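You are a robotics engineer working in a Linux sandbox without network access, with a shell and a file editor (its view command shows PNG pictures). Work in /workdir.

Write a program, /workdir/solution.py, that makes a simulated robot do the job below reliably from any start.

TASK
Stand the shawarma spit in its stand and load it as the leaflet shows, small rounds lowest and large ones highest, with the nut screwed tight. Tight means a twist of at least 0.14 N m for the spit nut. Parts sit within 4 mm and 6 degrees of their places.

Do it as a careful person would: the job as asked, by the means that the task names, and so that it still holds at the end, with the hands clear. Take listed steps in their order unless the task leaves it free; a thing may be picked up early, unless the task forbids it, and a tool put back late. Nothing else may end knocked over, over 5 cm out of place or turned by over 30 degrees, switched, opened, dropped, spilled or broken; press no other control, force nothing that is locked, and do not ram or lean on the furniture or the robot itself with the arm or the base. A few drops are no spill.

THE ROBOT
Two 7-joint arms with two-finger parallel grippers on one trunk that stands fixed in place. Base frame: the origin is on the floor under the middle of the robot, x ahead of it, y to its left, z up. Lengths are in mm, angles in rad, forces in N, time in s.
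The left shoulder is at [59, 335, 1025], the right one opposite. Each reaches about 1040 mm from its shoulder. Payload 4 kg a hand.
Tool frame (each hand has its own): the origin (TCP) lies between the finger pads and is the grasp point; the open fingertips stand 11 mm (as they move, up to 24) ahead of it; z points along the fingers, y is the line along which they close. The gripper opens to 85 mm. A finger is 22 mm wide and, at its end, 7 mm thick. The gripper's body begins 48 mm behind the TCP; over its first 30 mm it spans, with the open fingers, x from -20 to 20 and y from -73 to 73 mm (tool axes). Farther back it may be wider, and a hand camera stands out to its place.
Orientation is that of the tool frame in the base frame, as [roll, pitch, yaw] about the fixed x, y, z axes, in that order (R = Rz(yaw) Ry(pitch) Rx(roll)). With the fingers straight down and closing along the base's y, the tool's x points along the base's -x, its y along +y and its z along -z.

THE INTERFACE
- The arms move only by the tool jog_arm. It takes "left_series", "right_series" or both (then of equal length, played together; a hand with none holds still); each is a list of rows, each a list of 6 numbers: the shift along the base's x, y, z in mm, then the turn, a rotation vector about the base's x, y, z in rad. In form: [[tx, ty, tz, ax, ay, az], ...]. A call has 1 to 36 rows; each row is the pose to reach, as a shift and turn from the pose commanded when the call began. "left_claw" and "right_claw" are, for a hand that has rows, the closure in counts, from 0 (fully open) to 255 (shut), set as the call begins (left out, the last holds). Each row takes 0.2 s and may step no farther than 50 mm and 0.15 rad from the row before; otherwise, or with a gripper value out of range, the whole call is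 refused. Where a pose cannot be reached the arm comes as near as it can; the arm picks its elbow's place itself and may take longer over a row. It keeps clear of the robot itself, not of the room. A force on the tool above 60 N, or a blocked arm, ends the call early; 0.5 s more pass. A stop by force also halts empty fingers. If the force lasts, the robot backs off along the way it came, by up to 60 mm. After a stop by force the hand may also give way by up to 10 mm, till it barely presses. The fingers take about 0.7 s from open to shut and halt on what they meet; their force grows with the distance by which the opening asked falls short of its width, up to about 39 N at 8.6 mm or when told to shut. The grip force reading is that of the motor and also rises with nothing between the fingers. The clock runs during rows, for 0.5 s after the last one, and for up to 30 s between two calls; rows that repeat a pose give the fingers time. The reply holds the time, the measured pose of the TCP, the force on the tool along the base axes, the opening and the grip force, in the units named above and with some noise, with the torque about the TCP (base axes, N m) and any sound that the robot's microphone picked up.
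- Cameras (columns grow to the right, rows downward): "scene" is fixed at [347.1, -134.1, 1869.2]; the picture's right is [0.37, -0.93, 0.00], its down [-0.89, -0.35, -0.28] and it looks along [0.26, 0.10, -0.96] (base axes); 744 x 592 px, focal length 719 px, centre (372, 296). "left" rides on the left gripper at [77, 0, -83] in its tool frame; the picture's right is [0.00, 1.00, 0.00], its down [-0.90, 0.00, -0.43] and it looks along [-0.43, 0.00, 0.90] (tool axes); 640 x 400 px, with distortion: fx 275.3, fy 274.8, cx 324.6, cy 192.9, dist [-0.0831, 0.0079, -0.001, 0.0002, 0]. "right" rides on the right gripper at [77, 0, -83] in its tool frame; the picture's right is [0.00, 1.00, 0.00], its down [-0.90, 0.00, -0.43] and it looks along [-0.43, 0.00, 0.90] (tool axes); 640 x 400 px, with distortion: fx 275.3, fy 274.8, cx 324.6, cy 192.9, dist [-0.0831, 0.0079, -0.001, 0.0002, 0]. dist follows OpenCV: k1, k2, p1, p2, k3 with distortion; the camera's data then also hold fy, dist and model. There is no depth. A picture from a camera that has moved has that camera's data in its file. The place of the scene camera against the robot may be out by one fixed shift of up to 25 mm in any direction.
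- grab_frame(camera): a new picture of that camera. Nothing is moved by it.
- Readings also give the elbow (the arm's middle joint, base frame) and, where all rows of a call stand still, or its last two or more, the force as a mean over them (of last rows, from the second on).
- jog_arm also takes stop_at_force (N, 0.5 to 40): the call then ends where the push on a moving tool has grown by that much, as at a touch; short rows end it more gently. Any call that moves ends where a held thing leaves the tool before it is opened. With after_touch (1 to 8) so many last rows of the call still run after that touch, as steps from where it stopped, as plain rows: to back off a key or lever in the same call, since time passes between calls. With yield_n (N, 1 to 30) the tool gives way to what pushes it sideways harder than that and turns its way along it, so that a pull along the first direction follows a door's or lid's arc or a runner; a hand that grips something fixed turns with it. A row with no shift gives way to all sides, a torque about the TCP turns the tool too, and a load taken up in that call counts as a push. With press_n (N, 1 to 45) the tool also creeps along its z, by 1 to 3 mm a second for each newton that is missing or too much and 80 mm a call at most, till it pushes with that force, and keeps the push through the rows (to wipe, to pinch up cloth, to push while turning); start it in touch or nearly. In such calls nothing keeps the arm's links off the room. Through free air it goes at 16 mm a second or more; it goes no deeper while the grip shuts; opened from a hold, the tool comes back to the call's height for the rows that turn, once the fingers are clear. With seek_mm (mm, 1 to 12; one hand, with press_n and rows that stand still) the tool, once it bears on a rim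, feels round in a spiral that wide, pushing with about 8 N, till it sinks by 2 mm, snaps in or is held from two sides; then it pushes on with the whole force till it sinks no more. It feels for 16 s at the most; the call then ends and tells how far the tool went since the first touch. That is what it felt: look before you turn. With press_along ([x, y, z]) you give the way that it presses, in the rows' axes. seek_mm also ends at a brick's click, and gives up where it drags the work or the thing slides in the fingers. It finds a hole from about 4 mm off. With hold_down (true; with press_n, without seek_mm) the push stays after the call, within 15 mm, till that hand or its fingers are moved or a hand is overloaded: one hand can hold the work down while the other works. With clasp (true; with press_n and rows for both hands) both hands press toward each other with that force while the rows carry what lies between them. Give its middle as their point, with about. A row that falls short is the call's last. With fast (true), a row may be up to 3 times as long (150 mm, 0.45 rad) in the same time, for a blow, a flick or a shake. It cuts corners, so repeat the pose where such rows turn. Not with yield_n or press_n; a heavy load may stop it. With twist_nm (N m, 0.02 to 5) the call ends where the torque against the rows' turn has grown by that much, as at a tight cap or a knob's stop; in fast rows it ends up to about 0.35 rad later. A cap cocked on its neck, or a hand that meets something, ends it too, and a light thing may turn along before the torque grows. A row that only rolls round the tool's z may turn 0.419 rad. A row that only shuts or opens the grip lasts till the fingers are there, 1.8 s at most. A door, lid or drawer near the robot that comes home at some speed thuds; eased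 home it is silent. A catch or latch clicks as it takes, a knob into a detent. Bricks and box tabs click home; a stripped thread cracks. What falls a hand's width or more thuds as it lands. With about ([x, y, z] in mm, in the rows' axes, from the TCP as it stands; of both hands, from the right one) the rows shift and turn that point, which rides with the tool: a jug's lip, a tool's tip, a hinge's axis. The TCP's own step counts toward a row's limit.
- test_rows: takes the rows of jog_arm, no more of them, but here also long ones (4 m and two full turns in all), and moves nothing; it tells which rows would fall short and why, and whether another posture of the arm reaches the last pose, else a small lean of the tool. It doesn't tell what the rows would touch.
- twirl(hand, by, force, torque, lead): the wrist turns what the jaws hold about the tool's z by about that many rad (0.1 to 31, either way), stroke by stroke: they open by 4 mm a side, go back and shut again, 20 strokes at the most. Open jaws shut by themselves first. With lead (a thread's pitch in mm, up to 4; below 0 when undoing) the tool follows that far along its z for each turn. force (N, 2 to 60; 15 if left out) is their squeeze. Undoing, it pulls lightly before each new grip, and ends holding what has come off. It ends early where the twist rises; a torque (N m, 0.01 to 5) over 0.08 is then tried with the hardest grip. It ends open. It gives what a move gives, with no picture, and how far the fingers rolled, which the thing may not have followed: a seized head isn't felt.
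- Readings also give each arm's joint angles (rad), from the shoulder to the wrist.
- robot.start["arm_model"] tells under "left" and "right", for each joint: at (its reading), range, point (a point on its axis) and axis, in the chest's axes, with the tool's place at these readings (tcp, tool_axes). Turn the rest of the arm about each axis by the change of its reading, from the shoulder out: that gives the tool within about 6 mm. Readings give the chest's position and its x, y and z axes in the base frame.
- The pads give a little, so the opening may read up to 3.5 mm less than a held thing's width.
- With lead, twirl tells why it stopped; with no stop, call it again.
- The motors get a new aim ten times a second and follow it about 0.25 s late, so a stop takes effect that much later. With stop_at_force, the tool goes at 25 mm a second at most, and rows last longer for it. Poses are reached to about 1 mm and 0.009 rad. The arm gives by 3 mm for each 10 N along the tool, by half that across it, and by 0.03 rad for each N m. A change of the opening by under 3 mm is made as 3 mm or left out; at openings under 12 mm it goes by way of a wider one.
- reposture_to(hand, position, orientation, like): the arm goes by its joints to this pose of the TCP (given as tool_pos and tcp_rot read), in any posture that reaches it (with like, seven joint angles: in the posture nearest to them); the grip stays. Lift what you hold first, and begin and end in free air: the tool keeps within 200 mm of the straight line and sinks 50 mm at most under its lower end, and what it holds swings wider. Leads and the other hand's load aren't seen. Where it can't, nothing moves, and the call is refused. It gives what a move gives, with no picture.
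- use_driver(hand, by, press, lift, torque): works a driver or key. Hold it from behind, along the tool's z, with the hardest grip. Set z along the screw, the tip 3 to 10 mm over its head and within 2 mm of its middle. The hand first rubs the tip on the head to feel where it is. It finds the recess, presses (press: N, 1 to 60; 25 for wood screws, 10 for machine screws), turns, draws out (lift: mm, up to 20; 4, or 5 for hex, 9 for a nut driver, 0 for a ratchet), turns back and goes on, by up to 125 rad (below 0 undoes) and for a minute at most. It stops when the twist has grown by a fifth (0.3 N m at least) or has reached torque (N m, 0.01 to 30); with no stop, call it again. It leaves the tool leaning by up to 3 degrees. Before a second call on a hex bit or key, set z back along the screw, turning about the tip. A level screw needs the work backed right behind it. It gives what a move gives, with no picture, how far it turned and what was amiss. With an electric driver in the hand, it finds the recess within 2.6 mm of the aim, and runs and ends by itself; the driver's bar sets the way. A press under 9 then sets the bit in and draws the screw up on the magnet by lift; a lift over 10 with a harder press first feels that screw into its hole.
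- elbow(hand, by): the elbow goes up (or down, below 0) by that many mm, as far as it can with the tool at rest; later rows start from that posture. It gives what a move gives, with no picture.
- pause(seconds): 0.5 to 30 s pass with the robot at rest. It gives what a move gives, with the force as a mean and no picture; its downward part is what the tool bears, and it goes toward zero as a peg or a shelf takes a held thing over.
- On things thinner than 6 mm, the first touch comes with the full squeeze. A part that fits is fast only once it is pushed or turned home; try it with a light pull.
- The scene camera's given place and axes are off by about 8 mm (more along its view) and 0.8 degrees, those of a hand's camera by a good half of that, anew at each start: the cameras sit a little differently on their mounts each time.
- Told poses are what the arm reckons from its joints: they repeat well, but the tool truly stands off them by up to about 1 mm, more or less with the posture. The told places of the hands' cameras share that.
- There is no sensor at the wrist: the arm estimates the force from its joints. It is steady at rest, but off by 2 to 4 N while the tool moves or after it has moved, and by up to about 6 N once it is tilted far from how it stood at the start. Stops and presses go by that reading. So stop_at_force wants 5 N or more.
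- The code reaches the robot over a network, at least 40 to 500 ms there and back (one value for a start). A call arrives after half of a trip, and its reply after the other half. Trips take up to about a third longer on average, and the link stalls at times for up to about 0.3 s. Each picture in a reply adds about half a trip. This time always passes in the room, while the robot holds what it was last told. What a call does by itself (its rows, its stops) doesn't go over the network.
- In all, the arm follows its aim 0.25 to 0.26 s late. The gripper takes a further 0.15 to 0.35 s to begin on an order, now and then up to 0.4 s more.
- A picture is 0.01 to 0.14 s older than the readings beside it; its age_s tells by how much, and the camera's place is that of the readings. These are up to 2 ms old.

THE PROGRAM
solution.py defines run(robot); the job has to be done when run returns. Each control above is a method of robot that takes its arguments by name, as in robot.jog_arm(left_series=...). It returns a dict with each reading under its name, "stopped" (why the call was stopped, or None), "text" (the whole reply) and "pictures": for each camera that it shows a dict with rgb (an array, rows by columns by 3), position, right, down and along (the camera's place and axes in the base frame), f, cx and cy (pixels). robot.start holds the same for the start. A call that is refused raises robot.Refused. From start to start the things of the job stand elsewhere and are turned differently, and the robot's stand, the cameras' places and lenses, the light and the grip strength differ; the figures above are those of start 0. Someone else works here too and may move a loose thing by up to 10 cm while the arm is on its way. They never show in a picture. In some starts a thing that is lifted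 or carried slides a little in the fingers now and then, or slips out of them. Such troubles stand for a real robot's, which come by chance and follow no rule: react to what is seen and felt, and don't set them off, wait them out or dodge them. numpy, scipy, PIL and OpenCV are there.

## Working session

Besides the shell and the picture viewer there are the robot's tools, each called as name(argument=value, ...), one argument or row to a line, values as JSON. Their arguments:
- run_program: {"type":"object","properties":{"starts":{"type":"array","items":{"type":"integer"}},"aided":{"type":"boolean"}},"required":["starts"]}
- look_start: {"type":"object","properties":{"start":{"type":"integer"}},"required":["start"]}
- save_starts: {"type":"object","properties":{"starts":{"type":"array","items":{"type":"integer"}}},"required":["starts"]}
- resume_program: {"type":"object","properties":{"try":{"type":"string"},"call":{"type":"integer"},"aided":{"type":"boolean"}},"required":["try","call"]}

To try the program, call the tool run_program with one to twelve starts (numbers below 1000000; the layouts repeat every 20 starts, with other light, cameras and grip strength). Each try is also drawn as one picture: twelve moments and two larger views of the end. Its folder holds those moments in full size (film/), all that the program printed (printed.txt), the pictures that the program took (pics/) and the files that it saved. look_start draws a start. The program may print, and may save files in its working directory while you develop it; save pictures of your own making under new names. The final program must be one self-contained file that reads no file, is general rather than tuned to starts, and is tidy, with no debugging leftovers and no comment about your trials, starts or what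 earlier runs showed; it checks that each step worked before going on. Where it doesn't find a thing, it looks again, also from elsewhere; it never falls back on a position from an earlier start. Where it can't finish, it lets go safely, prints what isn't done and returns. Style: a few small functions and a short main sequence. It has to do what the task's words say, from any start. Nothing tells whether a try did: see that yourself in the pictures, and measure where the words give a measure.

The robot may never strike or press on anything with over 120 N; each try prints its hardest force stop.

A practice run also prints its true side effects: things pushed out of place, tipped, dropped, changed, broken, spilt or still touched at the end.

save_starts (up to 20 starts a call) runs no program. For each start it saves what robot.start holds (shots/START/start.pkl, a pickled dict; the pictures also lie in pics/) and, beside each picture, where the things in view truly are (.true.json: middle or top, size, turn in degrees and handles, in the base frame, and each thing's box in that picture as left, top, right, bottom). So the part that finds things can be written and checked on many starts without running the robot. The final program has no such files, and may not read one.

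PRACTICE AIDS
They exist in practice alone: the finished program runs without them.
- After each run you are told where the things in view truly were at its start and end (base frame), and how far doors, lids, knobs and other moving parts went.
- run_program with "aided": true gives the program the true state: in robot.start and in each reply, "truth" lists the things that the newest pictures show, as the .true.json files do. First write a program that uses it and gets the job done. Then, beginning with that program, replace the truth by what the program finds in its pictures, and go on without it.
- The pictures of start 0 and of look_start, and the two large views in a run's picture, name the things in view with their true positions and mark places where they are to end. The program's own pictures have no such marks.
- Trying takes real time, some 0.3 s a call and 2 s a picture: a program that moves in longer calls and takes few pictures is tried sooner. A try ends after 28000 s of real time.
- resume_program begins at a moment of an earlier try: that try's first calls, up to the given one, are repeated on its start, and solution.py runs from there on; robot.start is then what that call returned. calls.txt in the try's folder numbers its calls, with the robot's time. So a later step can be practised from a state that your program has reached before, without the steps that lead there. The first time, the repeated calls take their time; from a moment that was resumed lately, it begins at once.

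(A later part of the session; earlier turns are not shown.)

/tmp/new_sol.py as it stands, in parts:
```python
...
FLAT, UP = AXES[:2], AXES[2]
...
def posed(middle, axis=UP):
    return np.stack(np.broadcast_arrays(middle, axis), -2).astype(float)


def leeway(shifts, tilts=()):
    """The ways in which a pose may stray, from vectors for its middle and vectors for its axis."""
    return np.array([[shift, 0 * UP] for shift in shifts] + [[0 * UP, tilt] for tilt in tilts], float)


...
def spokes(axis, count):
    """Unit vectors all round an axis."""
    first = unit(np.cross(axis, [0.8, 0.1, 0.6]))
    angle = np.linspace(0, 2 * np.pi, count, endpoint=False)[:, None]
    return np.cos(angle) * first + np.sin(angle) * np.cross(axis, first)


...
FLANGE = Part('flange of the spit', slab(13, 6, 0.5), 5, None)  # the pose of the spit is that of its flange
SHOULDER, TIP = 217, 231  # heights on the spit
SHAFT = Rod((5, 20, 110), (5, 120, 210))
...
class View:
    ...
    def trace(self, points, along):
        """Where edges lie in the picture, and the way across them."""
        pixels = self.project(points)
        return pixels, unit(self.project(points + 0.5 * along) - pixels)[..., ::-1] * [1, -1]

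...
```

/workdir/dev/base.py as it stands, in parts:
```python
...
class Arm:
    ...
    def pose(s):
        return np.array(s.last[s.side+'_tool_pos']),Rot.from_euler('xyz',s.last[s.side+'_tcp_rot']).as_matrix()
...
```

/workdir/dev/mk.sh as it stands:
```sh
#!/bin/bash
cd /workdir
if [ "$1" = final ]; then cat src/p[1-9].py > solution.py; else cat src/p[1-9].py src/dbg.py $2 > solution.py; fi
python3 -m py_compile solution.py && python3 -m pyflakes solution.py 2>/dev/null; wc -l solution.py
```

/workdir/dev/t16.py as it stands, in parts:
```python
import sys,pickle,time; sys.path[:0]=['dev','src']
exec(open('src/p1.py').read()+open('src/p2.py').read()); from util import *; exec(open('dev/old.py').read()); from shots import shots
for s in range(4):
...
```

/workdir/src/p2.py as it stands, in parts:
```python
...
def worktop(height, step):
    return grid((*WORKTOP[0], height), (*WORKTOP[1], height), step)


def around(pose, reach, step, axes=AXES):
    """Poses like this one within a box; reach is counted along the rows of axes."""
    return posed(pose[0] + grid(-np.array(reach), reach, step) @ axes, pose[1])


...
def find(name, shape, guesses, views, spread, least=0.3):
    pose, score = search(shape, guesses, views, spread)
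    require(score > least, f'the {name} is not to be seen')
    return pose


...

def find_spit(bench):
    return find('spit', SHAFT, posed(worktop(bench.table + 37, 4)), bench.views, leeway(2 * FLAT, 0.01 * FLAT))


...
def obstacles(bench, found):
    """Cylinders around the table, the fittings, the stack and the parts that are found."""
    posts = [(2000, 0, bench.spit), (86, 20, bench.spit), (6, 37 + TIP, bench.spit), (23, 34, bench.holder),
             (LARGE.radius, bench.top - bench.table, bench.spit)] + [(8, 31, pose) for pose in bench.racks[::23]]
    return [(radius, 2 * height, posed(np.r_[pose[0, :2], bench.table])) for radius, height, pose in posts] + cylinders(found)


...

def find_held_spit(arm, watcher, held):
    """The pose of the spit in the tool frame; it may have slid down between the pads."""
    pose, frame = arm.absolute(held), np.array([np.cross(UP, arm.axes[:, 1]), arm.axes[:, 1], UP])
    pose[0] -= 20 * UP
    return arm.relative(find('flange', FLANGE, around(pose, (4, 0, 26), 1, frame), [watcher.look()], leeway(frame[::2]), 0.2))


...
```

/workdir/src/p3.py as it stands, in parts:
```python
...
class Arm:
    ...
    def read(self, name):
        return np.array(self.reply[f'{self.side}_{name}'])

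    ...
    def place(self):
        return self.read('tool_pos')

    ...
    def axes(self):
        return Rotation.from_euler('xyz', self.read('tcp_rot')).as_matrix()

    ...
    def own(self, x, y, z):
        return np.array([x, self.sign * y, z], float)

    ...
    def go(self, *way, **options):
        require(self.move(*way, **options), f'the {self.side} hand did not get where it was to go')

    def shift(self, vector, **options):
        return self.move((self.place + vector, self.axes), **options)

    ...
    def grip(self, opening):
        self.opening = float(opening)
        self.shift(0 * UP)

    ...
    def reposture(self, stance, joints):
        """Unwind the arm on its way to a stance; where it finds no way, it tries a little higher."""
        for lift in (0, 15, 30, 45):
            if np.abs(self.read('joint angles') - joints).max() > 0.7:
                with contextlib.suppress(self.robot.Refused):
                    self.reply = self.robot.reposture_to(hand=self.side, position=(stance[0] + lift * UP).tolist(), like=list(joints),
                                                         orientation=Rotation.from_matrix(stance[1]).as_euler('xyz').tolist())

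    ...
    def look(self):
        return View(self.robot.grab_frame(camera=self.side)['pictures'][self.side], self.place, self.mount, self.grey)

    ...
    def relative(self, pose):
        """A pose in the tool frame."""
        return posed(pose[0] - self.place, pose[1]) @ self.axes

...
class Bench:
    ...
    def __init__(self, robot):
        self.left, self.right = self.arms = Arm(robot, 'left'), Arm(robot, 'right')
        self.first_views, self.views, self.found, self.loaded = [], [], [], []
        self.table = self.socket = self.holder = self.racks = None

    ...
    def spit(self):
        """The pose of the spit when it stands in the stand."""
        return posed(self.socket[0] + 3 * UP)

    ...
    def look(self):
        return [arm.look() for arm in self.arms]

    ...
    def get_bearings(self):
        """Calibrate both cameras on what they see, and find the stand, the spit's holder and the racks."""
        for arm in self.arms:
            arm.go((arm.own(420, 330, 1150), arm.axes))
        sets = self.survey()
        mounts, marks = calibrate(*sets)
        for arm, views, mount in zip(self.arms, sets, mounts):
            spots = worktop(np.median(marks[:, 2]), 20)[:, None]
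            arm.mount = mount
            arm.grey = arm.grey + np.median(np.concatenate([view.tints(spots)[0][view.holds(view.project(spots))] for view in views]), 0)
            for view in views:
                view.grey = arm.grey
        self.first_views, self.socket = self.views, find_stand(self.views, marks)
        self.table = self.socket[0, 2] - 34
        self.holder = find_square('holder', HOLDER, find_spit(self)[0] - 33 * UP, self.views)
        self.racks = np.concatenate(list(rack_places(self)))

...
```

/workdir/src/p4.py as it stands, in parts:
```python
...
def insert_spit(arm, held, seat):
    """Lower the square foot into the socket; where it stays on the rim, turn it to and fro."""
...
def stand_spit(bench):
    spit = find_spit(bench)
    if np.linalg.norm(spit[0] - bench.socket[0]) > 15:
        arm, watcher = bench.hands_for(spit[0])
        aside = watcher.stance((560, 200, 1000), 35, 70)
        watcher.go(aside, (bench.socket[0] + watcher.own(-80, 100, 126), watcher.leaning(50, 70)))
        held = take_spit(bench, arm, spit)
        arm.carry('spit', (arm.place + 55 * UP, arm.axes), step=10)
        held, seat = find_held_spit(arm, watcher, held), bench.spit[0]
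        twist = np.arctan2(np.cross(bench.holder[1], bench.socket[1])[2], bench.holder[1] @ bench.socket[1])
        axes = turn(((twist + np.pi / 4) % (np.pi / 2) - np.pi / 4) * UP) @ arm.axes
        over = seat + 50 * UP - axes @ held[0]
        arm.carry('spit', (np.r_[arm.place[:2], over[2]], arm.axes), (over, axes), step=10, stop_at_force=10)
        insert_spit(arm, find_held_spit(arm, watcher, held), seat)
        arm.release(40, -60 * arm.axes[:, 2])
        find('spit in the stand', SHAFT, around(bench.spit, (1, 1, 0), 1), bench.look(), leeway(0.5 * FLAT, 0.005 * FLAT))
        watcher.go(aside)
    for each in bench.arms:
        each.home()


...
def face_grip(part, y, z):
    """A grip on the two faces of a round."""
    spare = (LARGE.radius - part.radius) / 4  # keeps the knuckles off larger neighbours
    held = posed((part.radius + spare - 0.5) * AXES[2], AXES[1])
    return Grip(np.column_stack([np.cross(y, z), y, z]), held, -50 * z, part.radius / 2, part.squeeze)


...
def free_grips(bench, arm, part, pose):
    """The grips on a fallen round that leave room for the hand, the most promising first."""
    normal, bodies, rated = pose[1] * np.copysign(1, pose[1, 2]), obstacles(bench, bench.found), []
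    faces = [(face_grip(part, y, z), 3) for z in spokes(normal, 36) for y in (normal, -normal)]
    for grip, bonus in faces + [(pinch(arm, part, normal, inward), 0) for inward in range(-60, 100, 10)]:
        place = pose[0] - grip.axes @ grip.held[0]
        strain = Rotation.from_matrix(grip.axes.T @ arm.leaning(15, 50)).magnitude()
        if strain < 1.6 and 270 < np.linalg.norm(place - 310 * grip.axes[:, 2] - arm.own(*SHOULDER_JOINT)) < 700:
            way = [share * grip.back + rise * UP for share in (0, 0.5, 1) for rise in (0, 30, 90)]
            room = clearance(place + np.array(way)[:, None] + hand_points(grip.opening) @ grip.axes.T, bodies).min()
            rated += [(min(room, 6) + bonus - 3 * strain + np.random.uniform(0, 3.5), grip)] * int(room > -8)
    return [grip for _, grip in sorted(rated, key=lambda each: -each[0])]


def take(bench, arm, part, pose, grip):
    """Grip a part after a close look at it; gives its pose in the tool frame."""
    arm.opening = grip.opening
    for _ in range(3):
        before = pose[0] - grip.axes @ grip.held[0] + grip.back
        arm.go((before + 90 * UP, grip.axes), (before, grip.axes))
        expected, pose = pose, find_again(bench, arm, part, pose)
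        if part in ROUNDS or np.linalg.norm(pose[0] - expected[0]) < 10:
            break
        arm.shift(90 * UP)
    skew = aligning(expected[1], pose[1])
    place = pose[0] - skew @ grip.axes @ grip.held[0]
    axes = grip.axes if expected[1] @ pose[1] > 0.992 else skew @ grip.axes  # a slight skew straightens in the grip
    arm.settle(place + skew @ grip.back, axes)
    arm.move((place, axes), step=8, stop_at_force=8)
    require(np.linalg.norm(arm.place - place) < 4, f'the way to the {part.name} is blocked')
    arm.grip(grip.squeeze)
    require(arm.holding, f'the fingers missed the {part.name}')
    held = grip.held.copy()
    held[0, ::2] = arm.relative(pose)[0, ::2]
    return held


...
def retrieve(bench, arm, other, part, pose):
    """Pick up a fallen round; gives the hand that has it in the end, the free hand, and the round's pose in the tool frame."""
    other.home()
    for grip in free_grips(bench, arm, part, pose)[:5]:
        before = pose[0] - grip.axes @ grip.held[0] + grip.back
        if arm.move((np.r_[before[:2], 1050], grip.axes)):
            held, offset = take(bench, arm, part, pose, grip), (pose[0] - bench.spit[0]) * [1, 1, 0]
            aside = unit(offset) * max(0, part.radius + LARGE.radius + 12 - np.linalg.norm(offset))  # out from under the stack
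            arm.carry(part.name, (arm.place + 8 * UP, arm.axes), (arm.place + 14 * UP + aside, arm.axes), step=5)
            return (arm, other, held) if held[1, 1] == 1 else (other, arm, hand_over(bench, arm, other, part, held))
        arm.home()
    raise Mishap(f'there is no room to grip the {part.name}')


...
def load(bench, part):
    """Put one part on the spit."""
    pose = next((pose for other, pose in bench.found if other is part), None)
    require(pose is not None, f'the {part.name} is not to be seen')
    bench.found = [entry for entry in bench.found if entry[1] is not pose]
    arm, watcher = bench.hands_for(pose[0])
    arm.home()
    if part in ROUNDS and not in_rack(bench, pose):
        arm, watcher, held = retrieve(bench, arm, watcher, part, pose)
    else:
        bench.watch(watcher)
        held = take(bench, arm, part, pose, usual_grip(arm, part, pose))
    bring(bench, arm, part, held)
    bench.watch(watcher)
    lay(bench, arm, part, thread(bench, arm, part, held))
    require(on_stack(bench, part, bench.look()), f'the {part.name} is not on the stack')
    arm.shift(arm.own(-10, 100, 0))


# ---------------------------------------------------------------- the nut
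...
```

View /workdir/runs/033_start7/film.png

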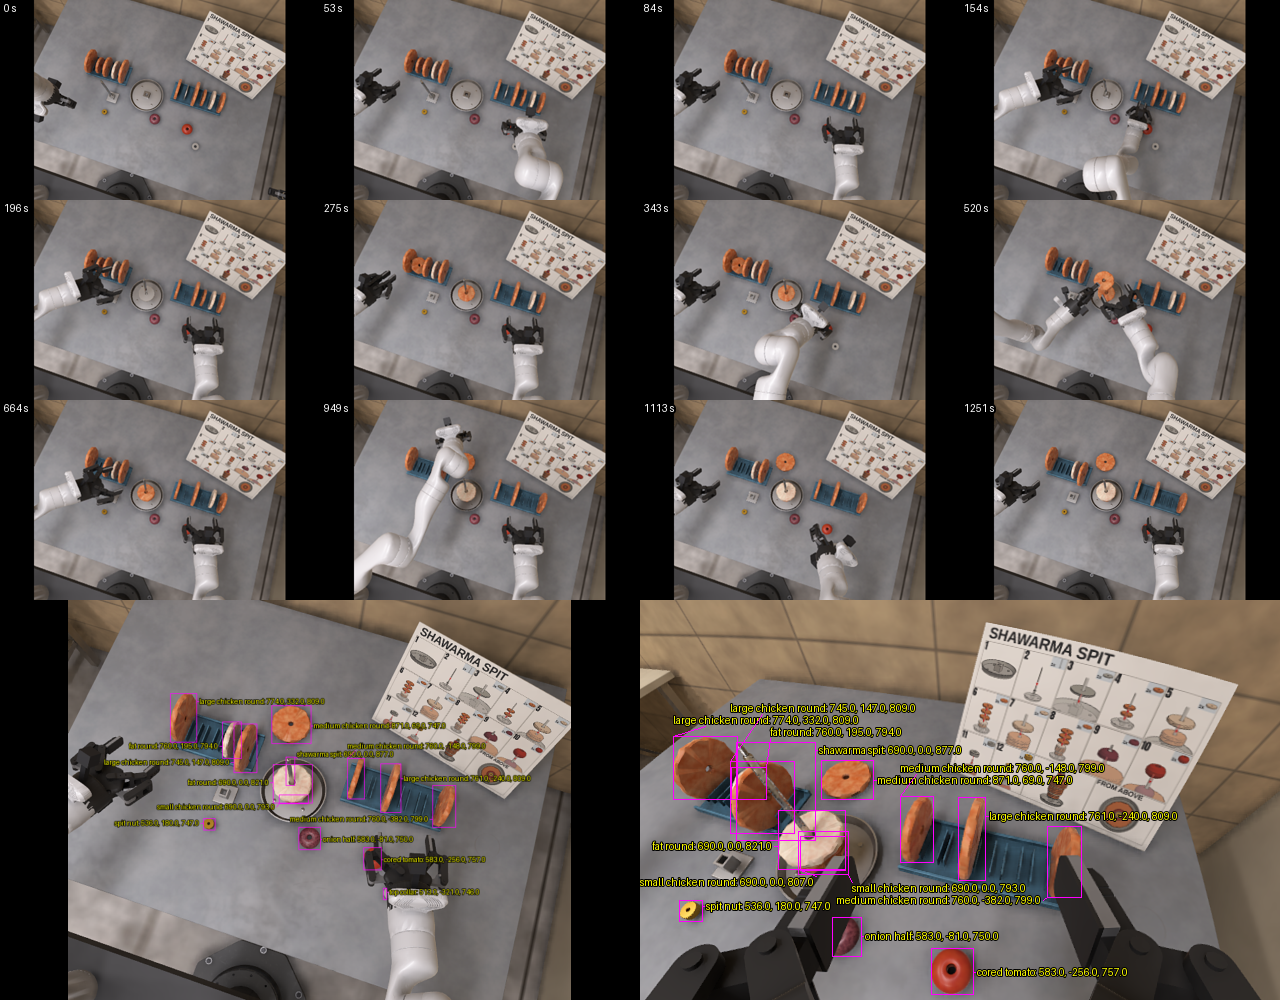

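```bash
cd /workdir; f(){ awk -v n=$2 '/GRIP/{g++} g==n' runs/033_start$1/log.txt | awk '/PRINT|bring/{print; exit} {print}' | sed -E 's/ q \[[^]]*\]//; s/ +/ /g' | cut -c1-150; }; grep FALLEN runs/033_start13/log.txt | sed -n 2,3p; f 13 2; f 13 3 | tail -4;  f 13 8; f 13 9; grep -h -A1 'take:880' runs/033_start{7,9,13}/log.txt | grep -v '^--' | awk '/take:880/{a=$0; next} {print a; print}' | sed -E 's/ q \[[^]]*\]//; s/ +/ /g' | awk '/take:882/{for(i=1;i<=NF;i++) if($i=="w" && $(i+1)>25) print}' | cut -c1-100
```

```text
FALLEN fat round [ 743.9 -340.2  796.3] [-0.   -0.89  0.46] true ([745.0, -340.0, 791.0], 63) 
FALLEN fat round [ 743.9 -336.7  792. ] [ 0.06 -0.93  0.35] true ([745.0, -340.0, 791.0], 63) 
GRIP face [ 0.27 -0.44 -0.85] [0.96 0.13 0.24] room 8 of 23
 232 519.6 jog retrieve:909 r [ 715.9 -295.4 1049.5] F [-1. -1. 2.] w 85.3 0.1 
 233 521.2 jog take:871 r [ 717.6 -295.3 882.7] F [-1. -1. 2.] w 24.1 0.1 
 see find_again:519 fat round [ 744.7 -340.2 795.6] [ 0. -0.88 0.48] score 0.62 [234, 235] 0.4s true [745.0, -340.0, 791.0] tilt 63 err [-0.3 -0.2 4.6
 236 523.1 jog take:879 r [ 716.1 -294.4 880.2] F [-1. -1. 1.] w 24.1 0.0 
 237 523.9 jog take:879 r [ 717.9 -293.3 880.8] F [ 0. -0. -1.] w 24.1 0.0 
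 238 524.8 jog take:879 r [ 717. -293.1 880.4] F [-1. -1. -0.] w 24.1 0.2 
 239 527.6 jog take:880 r [ 730.8 -317.5 837.6] F [-1. -1. 1.] w 24.1 0.0 
 240 528.7 jog take:882 r [ 730.6 -316.7 838.2] F [ 0. -0. 1.] w 13.7 8.1 
 241 529.8 jog retrieve:912 r [ 730.4 -316.8 845.7] F [-0. -1. -2.] w 13.7 7.6 
 242 530.8 jog retrieve:912 r [ 730.9 -317. 852.2] F [-0. -2. -1.] w 13.7 8.1 
 243 532.5 jog bring:926 r [ 730.9 -316.8 903.1] F [-1. -2. -2.] w 13.7 8.4 
 293 670.1 jog take:882 r [ 719.5 -320.7 835. ] F [-1. -2. 1.] w 14.4 11.3 
 294 671.1 jog retrieve:912 r [ 718.9 -319. 840.8] F [-0. -2. -1.] w 14.4 11.4 
 295 672.2 jog retrieve:912 r [ 720.5 -321.5 850.8] F [ 0. -2. -2.] w 13.3 9.4 
 296 673.9 jog bring:926 r [ 719.7 -322. 900.7] F [-1. 0. -1.] w 13.3 8.9 
GRIP pinch [ 0.33 0.72 -0.61] [0.38 0.49 0.78] room -5 of 9
 656 1506.5 jog retrieve:909 r [ 751.5 -110.3 1050.3] F [-2. 1. -0.] w 85.0 0.2 
 657 1509.3 jog take:871 r [ 750.4 -109.8 817.4] F [-3. 2. -1.] w 58.7 0.1 
 see find_again:514 medium round [726. -83. 766.7] [-0.02 -0.12 0.99] score 0.45 [658] 0.1s true [726.0, -81.0, 767.0] tilt 6 err [-0. -2. -0.3]
 659 1510.7 jog take:879 r [ 751.3 -110.8 817.4] F [-1. 2. -1.] w 58.7 0.1 
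 660 1511.6 jog take:879 r [ 752.1 -112.2 817.1] F [-1. 2. -0.] w 58.7 0.1 
 661 1512.4 jog take:879 r [ 751.3 -111.2 817.2] F [-1. 2. -0.] w 58.7 0.1 
 662 1514.5 jog take:880 r [ 753. -106.6 784.3] F [-1. 3. 3.] w 59.0 0.6 
 663 1516.0 jog take:882 r [ 753.3 -106. 785.4] F [-1. 2. 2.] w 46.4 14.0 
 664 1517.0 jog retrieve:912 r [ 752. -107.2 790. ] F [-2. 1. -1.] w 46.1 12.7 
 665 1519.9 jog retrieve:912 r [ 765.6 -122.8 802. ] F [-3. 4. -0.] w 40.7 0.1 STOP stopped in row 8 (right hand): the held thing left the tool; the c
PRINT the medium round slipped out of the fingers
GRIP pinch [ 0.44 0.61 -0.66] [0.64 0.3 0.7 ] room -3 of 9
 703 1622.8 jog retrieve:909 r [ 784.5 -123.3 1050.9] F [-2. 0. -1.] w 85.3 0.0 
 704 1625.6 jog take:871 r [ 783.5 -120.9 807.7] F [-2. 1. 0.] w 58.3 0.0 
 see find_again:514 medium round [762.7 -84.7 763.7] [-0.1 0.17 -0.98] score 0.58 [705] 0.1s true [763.0, -83.0, 762.0] tilt 11 err [-0.3 -1.7 1.7]
 706 1626.9 jog take:879 r [ 785.6 -122.2 809. ] F [-2. 1. 0.] w 58.3 0.1 
 707 1627.8 jog take:879 r [ 784.4 -123.3 809.1] F [-3. 1. -0.] w 58.3 0.1 
 708 1628.6 jog take:879 r [ 785.5 -122.4 809.7] F [-2. 2. 0.] w 58.3 0.0 
 709 1631.2 jog take:880 r [ 781.7 -118.8 779.4] F [-5. 2. 0.] w 58.3 0.0 STOP stopped in row 5 (right hand): the force on the tool changed by as much
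PRINT the way to the medium round is blocked
 222 485.2 jog take:882 l [654. 316.3 773.6] F [1. 0. 5.] w 36.8 14.0 
 411 884.4 jog take:882 l [505.2 358.9 765.9] F [-1. 0. 8.] w 47.4 18.6 
 525 1121.0 jog take:882 l [727.4 279.6 795.7] F [ 2. -1. 4.] w 40.6 12.2 
 613 1307.7 jog take:882 r [ 685.8 -341.7 785.8] F [-2. 2. 4.] w 55.0 11.4 
 701 1491.5 jog take:882 l [819.3 99.4 771.8] F [0. 1. 4.] w 56.0 12.7 
 481 1128.7 jog take:882 l [571.9 133.6 771.1] F [ 2. -1. 6.] w 46.4 13.7 
 570 1321.7 jog take:882 r [ 757.2 -545.2 771.4] F [-2. 2. 3.] w 45.4 11.2 
 663 1516.0 jog take:882 r [ 753.3 -106. 785.4] F [-1. 2. 2.] w 46.4 14.0 
 792 1843.4 jog take:882 r [ 783.8 -118. 780.3] F [-1. 2. 6.] w 46.1 12.1 
```

```bash
cd /workdir; sed -n '/^ 243 /,/PRINT/p' runs/033_start13/log.txt | sed -E 's/ +/ /g' | cut -c1-300; grep -h 'take:882' runs/033_start*/log.txt runs/032_start*/log.txt | sed -E 's/ q \[[^]]*\]//; s/ +/ /g' | awk '{for(i=1;i<=NF;i++) if($i=="w" && $(i+1)<16 && $(i+1)>12) printf "%s/%s ", $(i+1), $(i+2)}'; grep -h -E 'slipped' runs/0[12]*/log.txt | sort | uniq -c
```

```text
 243 532.5 jog bring:926 r [ 730.9 -316.8 903.1] F [-1. -2. -2.] w 13.7 8.4 q [ 0.2 0.9 -0.1 1.1 0.7 1.1 -0.5] 
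 244 534.1 jog bring:933 r [ 730.4 -316.7 1069.1] F [-1. -1. -1.] w 13.7 7.6 q [ 0.2 0.8 -0.1 0.8 0.6 1.5 -0.2] 
 245 540.4 jog bring:933 r [ 635.5 -184.8 1033.9] F [-4. 0. -1.] w 13.7 8.2 q [-0.8 1.7 -1.7 2.3 3.1 1. 0.2] 
 246 542.3 jog bring:933 r [ 605.3 -98.1 1032. ] F [-5. 0. -1.] w 13.7 8.3 q [-0.3 2.1 -2.2 2.4 3. 1.4 0.8] STOP stopped in row 3 (right hand): the arm was blocked (upper arm on something outside); the commanded p right hand out of reach, approached as far as the arm can: row 3 (row 3: joint 2, 5 at
PRINT the way of the fat round is blocked
13.2/20.7 13.2/19.9 13.2/19.8 13.7/8.4 13.7/10.5 13.7/10.4 13.7/7.7 13.7/8.1 14.4/11.3 14.4/9.8 14.0/10.6 13.7/10.3 14.8/13.0 13.7/9.7 14.0/11.7 13.7/10.5 13.7/7.3 13.3/15.5 13.3/15.0 13.3/15.1 13.3/11.1 13.3/11.9 13.3/16.8 13.4/9.8 14.1/9.3 13.4/9.9 14.1/9.7 13.4/7.1 13.4/9.8 13.4/10.4 13.4/8.3 14.4/11.8 13.4/9.2 13.1/8.4 15.4/12.6 13.1/13.2 13.1/13.5 13.1/13.2 14.7/13.6 13.4/13.9 13.1/12.9 13.2/9.8 13.2/11.5 13.2/10.0 13.2/9.9 13.2/11.1 14.1/14.7 13.2/10.5 13.7/10.9 13.2/10.9 13.7/11.1 13.2/9.5 13.2/7.4 13.7/15.0 13.2/15.1 13.2/15.4 13.2/15.2 13.7/15.9 13.2/19.5 13.2/19.9 13.2/14.8 13.7/7.5 13.7/7.3 13.3/5.9 13.3/15.9 13.3/15.9 13.3/15.4 13.3/12.0 14.0/14.8 13.3/16.7 13.3/16.0 13.3/15.8 13.5/14.3 13.3/16.1 13.1/11.7 13.1/10.6 13.1/9.9 13.1/10.0 13.1/9.5 13.1/11.2 13.1/11.3 13.1/10.6 13.1/8.1 14.0/12.5 13.1/14.7 13.1/15.0 13.1/14.7 13.1/15.3 13.4/9.4 13.4/8.2 13.1/8.7 13.4/10.0 13.4/9.5 13.4/9.8 13.4/6.8 13.1/13.7 13.1/13.0       1 DROP the fat round slipped out of the fingers [ 757. -331.  795.] 50 [('mediu', [758.0, -382.0, 799.0], 95, 90.0), ('fat r', [782.0, -331.0, 792.0], 129, 137.0), ('large', [761.0, 337.0, 809.0], 84, -90.0)]
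      1 DROP the fat round slipped out of the fingers [ 782. -343.  795.] 51 [('mediu', [758.0, -382.0, 799.0], 96, 90.0), ('fat r', [801.0, -336.0, 789.0], 141, 137.0), ('large', [761.0, 337.0, 809.0], 84, -90.0)]
      1 DROP the fat round slipped out of the fingers [759. 194. 794.] 47 [('fat r', [760.0, 194.0, 794.0], 90, 90.0), ('large', [840.0, 97.0, 788.0], 145, 146.0)]
      1 DROP the large round slipped out of the fingers [760. 148. 809.] 219 [('large', [840.0, 97.0, 788.0], 145, 146.0)]
      1 DROP the medium round slipped out of the fingers [ 740. -149.  796.] 50 [('mediu', [777.0, -148.0, 799.0], 90, -179.0), ('large', [748.0, 90.0, 772.0], 174, 88.0), ('large', [771.0, -245.0, 809.0], 95, 90.0)]
      1 DROP the medium round slipped out of the fingers [ 743. -380.  796.] 48 [('mediu', [744.0, -378.0, 800.0], 90, -179.0), ('large', [748.0, 90.0, 772.0], 174, 88.0)]
      1 PRINT the onion half slipped out of the fingers
      1 PRINT the tomato slipped out of the fingers
```

```bash
cd /workdir; python3 - <<'E'
def sub(p,pairs):
    s=open(p).read()
    for a,b in pairs:
        assert s.count(a)==1,(p,a,s.count(a)); s=s.replace(a,b)
    open(p,'w').write(s)
sub('src/p2.py',[
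('''def find_spit(bench):
    return find('spit', SHAFT, posed(worktop(bench.table + 37, 4)), bench.views, leeway(2 * FLAT, 0.01 * FLAT))
''','''def find_spit(bench, places):
    return find('spit', SHAFT, posed(places), bench.views, leeway(2 * FLAT, 0.01 * FLAT))
'''),
('''def find_held_spit(arm, watcher, held):''','''def find_held_spit(bench, arm, watcher, held):'''),
('''    pose[0] -= 20 * UP
    return arm.relative(find('flange', FLANGE, around(pose, (4, 0, 26), 1, frame), [watcher.look()], leeway(frame[::2]), 0.2))
''','''    guesses = around(posed(pose[0] - 20 * UP, pose[1]), (4, 0, 26), 1, frame)
    guesses = guesses[guesses[:, 0, 2] > bench.spit[0, 2] + 22]  # lower down, the socket looks much like the flange
    return arm.relative(find('flange', FLANGE, guesses, [watcher.look()], leeway(frame[::2]), 0.15))
'''),
("(6, 37 + TIP, bench.spit)","(40, 65 + TIP, bench.spit)"),
])
sub('src/p3.py',[
("find_spit(self)[0] - 33 * UP","find_spit(self, worktop(self.table + 37, 4))[0] - 33 * UP"),
("            if np.abs(self.read('joint angles') - joints).max() > 0.7:","            if self.place[2] > 1000 and np.abs(self.read('joint angles') - joints).max() > 0.7:"),
("self.first_views, self.views, self.found, self.loaded = [], [], [], []","self.first_views, self.views, self.found, self.loaded, self.tried = [], [], [], [], []"),
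])
sub('src/p4.py',[
("    spit = find_spit(bench)\n","    spit = find_spit(bench, np.array([bench.holder[0], bench.socket[0]]) + 3 * UP)\n"),
("held, seat = find_held_spit(arm, watcher, held)","held, seat = find_held_spit(bench, arm, watcher, held)"),
("insert_spit(arm, find_held_spit(arm, watcher, held), seat)","insert_spit(arm, find_held_spit(bench, arm, watcher, held), seat)"),
("for z in spokes(normal, 36) for y in (normal, -normal)]","for z in spokes(normal, 36) for y in (normal, -normal) if z[2] > -0.72]"),
("""            rated += [(min(room, 6) + bonus - 3 * strain + np.random.uniform(0, 3.5), grip)] * int(room > -8)
""","""            failures = sum(np.trace(grip.axes.T @ axes) > 2.75 for axes in bench.tried)  # of grips much like this one
            rated += [(min(room, 6) + bonus - 3 * strain - 7 * failures, grip)] * int(room > -8)
"""),
("faces = [(face_grip(part, y, z), 3)","faces = [(face_grip(part, y, z), 2)"),
("        arm.go((before + 90 * UP, grip.axes), (before, grip.axes))\n","        arm.go((before + 90 * UP, grip.axes))\n        arm.go((before, grip.axes), step=15, stop_at_force=15)\n"),
("""            held, offset = take(""","""            bench.tried.append(grip.axes)
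            held, offset = take("""),
("(arm.place + 8 * UP, arm.axes), (arm.place + 14 * UP + aside, arm.axes), step=5)","(arm.place + 10 * UP + aside / 3, arm.axes), (arm.place + 30 * UP + aside, arm.axes), step=5)"),
("""    arm.shift(arm.own(-10, 100, 0))
""","""    arm.shift(arm.own(-10, 100, 0))
    bench.tried = []
"""),
])
E
grep -n "HOLDER, \|33 \* UP" src/*.py
```

```text
src/p3.py:186:        self.holder = find_square('holder', HOLDER, find_spit(self, worktop(self.table + 37, 4))[0] - 33 * UP, self.views)
```

```bash
cd /workdir; sed -i 's/np.array(\[bench.holder\[0\], bench.socket\[0\]\]) + 3 \* UP)/np.array([bench.holder[0] + 33 * UP, bench.spit[0]]))/' src/p4.py; grep -n "spit = find_spit" src/p4.py; dev/mk.sh
```

```text
38:    spit = find_spit(bench, np.array([bench.holder[0] + 33 * UP, bench.spit[0]]))
1151 solution.py
```

run_program(
  starts=[12,113,114,115,116,117,118,119],
  aided=true,
)

```text
start 12: the program ran to its end; ended at 1101 s after 623 calls; force stops 0; side effects: none; picture: runs/034_start12/film.png
truly, at the start (base frame, mm): shawarma spit middle [625.0, 170.0, 877.0], turned -90.0 degrees; foot plate middle [760.0, -194.0, 787.0], turned 90.0 degrees; small chicken round middle [760.0, 286.0, 789.0], turned 90.0 degrees; small chicken round middle [760.0, -286.0, 789.0], turned 90.0 degrees; fat round middle [760.0, 194.0, 794.0], turned 90.0 degrees; medium chicken round middle [760.0, 240.0, 799.0], turned 180.0 degrees; medium chicken round middle [760.0, -148.0, 799.0], turned 180.0 degrees; medium chicken round middle [760.0, -378.0, 799.0], turned 180.0 degrees; fat round middle [760.0, -332.0, 794.0], turned 90.0 degrees; large chicken round middle [760.0, 332.0, 809.0], turned 90.0 degrees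; large chicken round middle [760.0, 148.0, 809.0], turned 90.0 degrees; large chicken round middle [760.0, -240.0, 809.0], turned 90.0 degrees; onion half middle [625.0, -141.0, 750.0], turned -63.0 degrees; cored tomato middle [513.0, -129.0, 757.0], turned -101.0 degrees; top collar middle [538.0, -360.0, 746.0], turned -128.0 degrees; spit nut middle [488.0, 250.0, 747.0], turned -94.0 degrees
truly, at the end (base frame, mm): shawarma spit middle [690.0, 0.0, 877.0], turned -93.0 degrees; small chicken round middle [689.0, 1.0, 807.0], turned -98.0 degrees; small chicken round middle [689.0, -1.0, 793.0], turned -45.0 degrees; medium chicken round middle [689.0, 1.0, 835.0], turned -96.0 degrees; medium chicken round middle [689.0, -1.0, 863.0], turned -39.0 degrees; medium chicken round middle [689.0, -1.0, 849.0], turned -39.0 degrees; fat round middle [688.0, 0.0, 821.0], turned -40.0 degrees; large chicken round middle [689.0, 1.0, 919.0], turned -100.0 degrees; large chicken round middle [689.0, 0.0, 905.0], turned -101.0 degrees; large chicken round middle [689.0, -1.0, 891.0], turned -44.0 degrees; onion half middle [690.0, 1.0, 936.0], turned -41.0 degrees; cored tomato middle [690.0, 1.0, 963.0], turned -79.0 degrees; top collar middle [690.0, 0.0, 986.0], turned -104.0 degrees; spit nut middle [690.0, 0.0, 1001.0], turned -122.0 degrees

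start 113: the program ran to its end; ended at 1484 s after 775 calls; force stops 0; side effects: none; picture: runs/034_start113/film.png
truly, at the start (base frame, mm): shawarma spit middle [625.0, 170.0, 877.0], turned -90.0 degrees; foot plate middle [760.0, -194.0, 787.0], turned 90.0 degrees; small chicken round middle [760.0, 286.0, 789.0], turned 90.0 degrees; small chicken round middle [760.0, -286.0, 789.0], turned 90.0 degrees; fat round middle [760.0, 194.0, 794.0], turned 90.0 degrees; medium chicken round middle [760.0, 240.0, 799.0], turned 180.0 degrees; medium chicken round middle [760.0, -148.0, 799.0], turned 180.0 degrees; medium chicken round middle [760.0, -378.0, 799.0], turned 180.0 degrees; fat round middle [760.0, -332.0, 794.0], turned 90.0 degrees; large chicken round middle [760.0, 332.0, 809.0], turned 90.0 degrees; large chicken round middle [760.0, 148.0, 809.0], turned 90.0 degrees; large chicken round middle [760.0, -240.0, 809.0], turned 90.0 degrees; onion half middle [568.0, -37.0, 750.0], turned -103.0 degrees; cored tomato middle [547.0, -147.0, 757.0], turned -112.0 degrees; top collar middle [638.0, -240.0, 746.0], turned -98.0 degrees; spit nut middle [506.0, 241.0, 747.0], turned -55.0 degrees
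truly, at the end (base frame, mm): shawarma spit middle [690.0, 0.0, 877.0], turned -93.0 degrees; small chicken round middle [689.0, 0.0, 793.0], turned -88.0 degrees; small chicken round middle [688.0, 0.0, 807.0], turned -32.0 degrees; medium chicken round middle [689.0, 1.0, 835.0], turned -99.0 degrees; medium chicken round middle [689.0, 0.0, 849.0], turned -17.0 degrees; medium chicken round middle [689.0, -1.0, 863.0], turned -39.0 degrees; fat round middle [690.0, 1.0, 821.0], turned -32.0 degrees; large chicken round middle [688.0, 0.0, 905.0], turned -102.0 degrees; large chicken round middle [689.0, 1.0, 919.0], turned -98.0 degrees; large chicken round middle [689.0, -1.0, 891.0], turned -40.0 degrees; onion half middle [690.0, 1.0, 936.0], turned -81.0 degrees; cored tomato middle [690.0, 1.0, 963.0], turned -91.0 degrees; top collar middle [690.0, 0.0, 986.0], turned -74.0 degrees; spit nut middle [690.0, 0.0, 1001.0], turned -87.0 degrees
the medium round slipped out of the fingers
the spit nut is not to be seen

start 114: the program ran to its end; ended at 1754 s after 1012 calls; force stops 0; side effects: none; picture: runs/034_start114/film.png
truly, at the start (base frame, mm): shawarma spit middle [625.0, 170.0, 877.0], turned -90.0 degrees; foot plate middle [760.0, -194.0, 787.0], turned 90.0 degrees; small chicken round middle [760.0, 286.0, 789.0], turned 90.0 degrees; small chicken round middle [760.0, -286.0, 789.0], turned 90.0 degrees; fat round middle [760.0, 194.0, 794.0], turned 90.0 degrees; medium chicken round middle [760.0, 240.0, 799.0], turned 180.0 degrees; medium chicken round middle [760.0, -148.0, 799.0], turned 180.0 degrees; medium chicken round middle [760.0, -378.0, 799.0], turned 180.0 degrees; fat round middle [760.0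, -332.0, 794.0], turned 90.0 degrees; large chicken round middle [760.0, 332.0, 809.0], turned 90.0 degrees; large chicken round middle [760.0, 148.0, 809.0], turned 90.0 degrees; large chicken round middle [760.0, -240.0, 809.0], turned 90.0 degrees; onion half middle [566.0, -52.0, 750.0], turned -90.0 degrees; cored tomato middle [503.0, -218.0, 757.0], turned -105.0 degrees; top collar middle [641.0, -207.0, 746.0], turned -83.0 degrees; spit nut middle [549.0, 228.0, 747.0], turned -54.0 degrees
truly, at the end (base frame, mm): shawarma spit middle [690.0, 0.0, 877.0], turned -93.0 degrees; small chicken round middle [689.0, 0.0, 793.0], turned -102.0 degrees; small chicken round middle [689.0, -1.0, 807.0], turned -37.0 degrees; medium chicken round middle [689.0, 0.0, 835.0], turned -96.0 degrees; medium chicken round middle [689.0, -1.0, 849.0], turned -40.0 degrees; medium chicken round middle [689.0, -1.0, 863.0], turned -44.0 degrees; fat round middle [689.0, 0.0, 821.0], turned -41.0 degrees; large chicken round middle [689.0, 0.0, 891.0], turned -99.0 degrees; large chicken round middle [689.0, 0.0, 905.0], turned -93.0 degrees; large chicken round middle [689.0, -1.0, 919.0], turned -45.0 degrees; onion half middle [690.0, -1.0, 936.0], turned -68.0 degrees; cored tomato middle [689.0, 0.0, 963.0], turned -87.0 degrees; top collar middle [690.0, 0.0, 986.0], turned 113.0 degrees; spit nut middle [690.0, 0.0, 1001.0], turned -83.0 degrees
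the foot plate slipped out of the fingers
the fingers missed the foot plate
the top collar slipped out of the fingers
the top collar slipped out of the fingers
the top collar slipped out of the fingers

start 115: the program ran to its end; ended at 718 s after 276 calls; force stops 1, the hardest at 71 N; side effects: none; picture: runs/034_start115/film.png
truly, at the start (base frame, mm): shawarma spit middle [625.0, 170.0, 877.0], turned -90.0 degrees; foot plate middle [760.0, -194.0, 787.0], turned 90.0 degrees; small chicken round middle [760.0, 286.0, 789.0], turned 90.0 degrees; small chicken round middle [760.0, -286.0, 789.0], turned 90.0 degrees; fat round middle [760.0, 194.0, 794.0], turned 90.0 degrees; medium chicken round middle [760.0, 240.0, 799.0], turned -180.0 degrees; medium chicken round middle [760.0, -148.0, 799.0], turned -180.0 degrees; medium chicken round middle [760.0, -378.0, 799.0], turned -180.0 degrees; fat round middle [760.0, -332.0, 794.0], turned 90.0 degrees; large chicken round middle [760.0, 332.0, 809.0], turned 90.0 degrees; large chicken round middle [760.0, 148.0, 809.0], turned 90.0 degrees; large chicken round middle [760.0, -240.0, 809.0], turned 90.0 degrees; onion half middle [613.0, -159.0, 750.0], turned -53.0 degrees; cored tomato middle [487.0, -117.0, 757.0], turned -90.0 degrees; top collar middle [527.0, -244.0, 746.0], turned -88.0 degrees; spit nut middle [508.0, 262.0, 747.0], turned -79.0 degrees
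truly, at the end (base frame, mm): shawarma spit middle [690.0, 0.0, 877.0], turned -90.0 degrees; foot plate middle [837.0, -194.0, 753.0], turned 155.0 degrees; small chicken round middle [760.0, 286.0, 789.0], turned 90.0 degrees; small chicken round middle [760.0, -286.0, 789.0], turned 90.0 degrees; fat round middle [760.0, 194.0, 794.0], turned 90.0 degrees; medium chicken round middle [760.0, 240.0, 799.0], turned -180.0 degrees; medium chicken round middle [764.0, -146.0, 799.0], turned -90.0 degrees; medium chicken round middle [760.0, -378.0, 799.0], turned -180.0 degrees; fat round middle [760.0, -332.0, 794.0], turned 90.0 degrees; large chicken round middle [760.0, 332.0, 809.0], turned 90.0 degrees; large chicken round middle [760.0, 148.0, 809.0], turned 90.0 degrees; large chicken round middle [754.0, -240.0, 810.0], turned 179.0 degrees; onion half middle [613.0, -159.0, 750.0], turned -53.0 degrees; cored tomato middle [487.0, -117.0, 757.0], turned -90.0 degrees; top collar middle [527.0, -244.0, 746.0], turned -88.0 degrees; spit nut middle [508.0, 262.0, 747.0], turned -79.0 degrees
the foot plate slipped out of the fingers
the way to the foot plate is blocked
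the way to the foot plate is blocked
the way to the foot plate is blocked
the right hand did not get where it was to go
giving up - not done: foot plate, small round, small round, fat round, medium round, medium round, medium round, fat round, large round, large round, large round, onion half, tomato, top collar, spit nut, tightening the nut

start 116: the program ran to its end; ended at 1254 s after 669 calls; force stops 0; side effects: none; picture: runs/034_start116/film.png
truly, at the start (base frame, mm): shawarma spit middle [625.0, 170.0, 877.0], turned -90.0 degrees; foot plate middle [760.0, -194.0, 787.0], turned 90.0 degrees; small chicken round middle [760.0, 286.0, 789.0], turned 90.0 degrees; small chicken round middle [760.0, -286.0, 789.0], turned 90.0 degrees; fat round middle [760.0, 194.0, 794.0], turned 90.0 degrees; medium chicken round middle [760.0, 240.0, 799.0], turned 180.0 degrees; medium chicken round middle [760.0, -148.0, 799.0], turned 180.0 degrees; medium chicken round middle [760.0, -378.0, 799.0], turned 180.0 degrees; fat round middle [760.0, -332.0, 794.0], turned 90.0 degrees; large chicken round middle [760.0, 332.0, 809.0], turned 90.0 degrees; large chicken round middle [760.0, 148.0, 809.0], turned 90.0 degrees; large chicken round middle [760.0, -240.0, 809.0], turned 90.0 degrees; onion half middle [639.0, -182.0, 750.0], turned -89.0 degrees; cored tomato middle [538.0, -260.0, 757.0], turned -60.0 degrees; top collar middle [570.0, -354.0, 746.0], turned -89.0 degrees; spit nut middle [544.0, 183.0, 747.0], turned -52.0 degrees
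truly, at the end (base frame, mm): shawarma spit middle [690.0, 0.0, 877.0], turned -93.0 degrees; small chicken round middle [690.0, 0.0, 793.0], turned -95.0 degrees; small chicken round middle [689.0, -1.0, 807.0], turned -37.0 degrees; medium chicken round middle [689.0, 0.0, 849.0], turned -94.0 degrees; medium chicken round middle [689.0, -2.0, 863.0], turned -40.0 degrees; medium chicken round middle [690.0, -1.0, 835.0], turned -38.0 degrees; fat round middle [690.0, 0.0, 821.0], turned -40.0 degrees; large chicken round middle [690.0, -1.0, 919.0], turned -97.0 degrees; large chicken round middle [690.0, -1.0, 905.0], turned -97.0 degrees; large chicken round middle [690.0, -2.0, 891.0], turned -44.0 degrees; onion half middle [690.0, -2.0, 936.0], turned -67.0 degrees; cored tomato middle [691.0, -1.0, 963.0], turned -38.0 degrees; top collar middle [690.0, -1.0, 986.0], turned -68.0 degrees; spit nut middle [690.0, 0.0, 1001.0], turned -81.0 degrees

start 117: the program ran to its end; ended at 1265 s after 636 calls; force stops 0; side effects: none; picture: runs/034_start117/film.png
truly, at the start (base frame, mm): shawarma spit middle [625.0, 170.0, 877.0], turned -90.0 degrees; foot plate middle [760.0, -194.0, 787.0], turned 90.0 degrees; small chicken round middle [760.0, 286.0, 789.0], turned 90.0 degrees; small chicken round middle [760.0, -286.0, 789.0], turned 90.0 degrees; fat round middle [760.0, 194.0, 794.0], turned 90.0 degrees; medium chicken round middle [760.0, 240.0, 799.0], turned 180.0 degrees; medium chicken round middle [760.0, -148.0, 799.0], turned 180.0 degrees; medium chicken round middle [760.0, -378.0, 799.0], turned 180.0 degrees; fat round middle [760.0, -332.0, 794.0], turned 90.0 degrees; large chicken round middle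 [760.0, 332.0, 809.0], turned 90.0 degrees; large chicken round middle [760.0, 148.0, 809.0], turned 90.0 degrees; large chicken round middle [760.0, -240.0, 809.0], turned 90.0 degrees; onion half middle [503.0, -32.0, 750.0], turned -62.0 degrees; cored tomato middle [620.0, -240.0, 757.0], turned -93.0 degrees; top collar middle [513.0, -246.0, 746.0], turned -105.0 degrees; spit nut middle [498.0, 254.0, 747.0], turned -55.0 degrees
truly, at the end (base frame, mm): shawarma spit middle [690.0, 0.0, 877.0], turned -93.0 degrees; small chicken round middle [689.0, 1.0, 793.0], turned -95.0 degrees; small chicken round middle [689.0, 0.0, 807.0], turned -40.0 degrees; medium chicken round middle [689.0, 1.0, 835.0], turned -92.0 degrees; medium chicken round middle [689.0, 0.0, 849.0], turned -40.0 degrees; medium chicken round middle [689.0, -1.0, 863.0], turned -40.0 degrees; fat round middle [689.0, 1.0, 821.0], turned -39.0 degrees; large chicken round middle [689.0, 0.0, 919.0], turned -96.0 degrees; large chicken round middle [689.0, 0.0, 905.0], turned -96.0 degrees; large chicken round middle [689.0, 0.0, 891.0], turned -42.0 degrees; onion half middle [691.0, 0.0, 936.0], turned -40.0 degrees; cored tomato middle [691.0, 0.0, 963.0], turned -71.0 degrees; top collar middle [690.0, 0.0, 986.0], turned -89.0 degrees; spit nut middle [690.0, 0.0, 1001.0], turned -87.0 degrees

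start 118: the program ran to its end; ended at 1254 s after 659 calls; force stops 0; side effects: none; picture: runs/034_start118/film.png
truly, at the start (base frame, mm): shawarma spit middle [625.0, 170.0, 877.0], turned -90.0 degrees; foot plate middle [760.0, -194.0, 787.0], turned 90.0 degrees; small chicken round middle [760.0, 286.0, 789.0], turned 90.0 degrees; small chicken round middle [760.0, -286.0, 789.0], turned 90.0 degrees; fat round middle [760.0, 194.0, 794.0], turned 90.0 degrees; medium chicken round middle [760.0, 240.0, 799.0], turned 180.0 degrees; medium chicken round middle [760.0, -148.0, 799.0], turned 180.0 degrees; medium chicken round middle [760.0, -378.0, 799.0], turned 180.0 degrees; fat round middle [760.0, -332.0, 794.0], turned 90.0 degrees; large chicken round middle [760.0, 332.0, 809.0], turned 90.0 degrees; large chicken round middle [760.0, 148.0, 809.0], turned 90.0 degrees; large chicken round middle [760.0, -240.0, 809.0], turned 90.0 degrees; onion half middle [594.0, -66.0, 750.0], turned -125.0 degrees; cored tomato middle [545.0, -251.0, 757.0], turned -120.0 degrees; top collar middle [617.0, -342.0, 746.0], turned -109.0 degrees; spit nut middle [619.0, 277.0, 747.0], turned -72.0 degrees
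truly, at the end (base frame, mm): shawarma spit middle [690.0, 0.0, 877.0], turned -93.0 degrees; small chicken round middle [689.0, 1.0, 807.0], turned -92.0 degrees; small chicken round middle [689.0, 0.0, 793.0], turned -42.0 degrees; medium chicken round middle [689.0, 1.0, 835.0], turned -95.0 degrees; medium chicken round middle [689.0, 0.0, 849.0], turned -40.0 degrees; medium chicken round middle [689.0, -1.0, 863.0], turned -38.0 degrees; fat round middle [689.0, 0.0, 821.0], turned -42.0 degrees; large chicken round middle [689.0, 0.0, 919.0], turned -94.0 degrees; large chicken round middle [690.0, 0.0, 905.0], turned -95.0 degrees; large chicken round middle [689.0, -1.0, 891.0], turned -41.0 degrees; onion half middle [689.0, 0.0, 936.0], turned -101.0 degrees; cored tomato middle [690.0, 1.0, 963.0], turned -98.0 degrees; top collar middle [690.0, 0.0, 986.0], turned -85.0 degrees; spit nut middle [690.0, 0.0, 1001.0], turned -99.0 degrees

start 119: the program ran to its end; ended at 1296 s after 639 calls; force stops 0; side effects: none; picture: runs/034_start119/film.png
truly, at the start (base frame, mm): shawarma spit middle [625.0, 170.0, 877.0], turned -90.0 degrees; foot plate middle [760.0, -194.0, 787.0], turned 90.0 degrees; small chicken round middle [760.0, 286.0, 789.0], turned 90.0 degrees; small chicken round middle [760.0, -286.0, 789.0], turned 90.0 degrees; fat round middle [760.0, 194.0, 794.0], turned 90.0 degrees; medium chicken round middle [760.0, 240.0, 799.0], turned 180.0 degrees; medium chicken round middle [760.0, -148.0, 799.0], turned 180.0 degrees; medium chicken round middle [760.0, -378.0, 799.0], turned 180.0 degrees; fat round middle [760.0, -332.0, 794.0], turned 90.0 degrees; large chicken round middle [760.0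, 332.0, 809.0], turned 90.0 degrees; large chicken round middle [760.0, 148.0, 809.0], turned 90.0 degrees; large chicken round middle [760.0, -240.0, 809.0], turned 90.0 degrees; onion half middle [600.0, -172.0, 750.0], turned -86.0 degrees; cored tomato middle [520.0, -255.0, 757.0], turned -62.0 degrees; top collar middle [604.0, -337.0, 746.0], turned -101.0 degrees; spit nut middle [525.0, 202.0, 747.0], turned -91.0 degrees
truly, at the end (base frame, mm): shawarma spit middle [690.0, 0.0, 877.0], turned -93.0 degrees; small chicken round middle [690.0, 1.0, 793.0], turned -93.0 degrees; small chicken round middle [689.0, 0.0, 807.0], turned -37.0 degrees; medium chicken round middle [689.0, 0.0, 835.0], turned -99.0 degrees; medium chicken round middle [689.0, 0.0, 849.0], turned -39.0 degrees; medium chicken round middle [689.0, -1.0, 863.0], turned -39.0 degrees; fat round middle [691.0, 0.0, 821.0], turned -36.0 degrees; large chicken round middle [689.0, 1.0, 919.0], turned -96.0 degrees; large chicken round middle [689.0, 1.0, 905.0], turned -96.0 degrees; large chicken round middle [689.0, -1.0, 891.0], turned -38.0 degrees; onion half middle [689.0, 0.0, 936.0], turned -64.0 degrees; cored tomato middle [689.0, 1.0, 963.0], turned -39.0 degrees; top collar middle [689.0, 0.0, 986.0], turned -78.0 degrees; spit nut middle [690.0, 0.0, 1001.0], turned -120.0 degrees
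```

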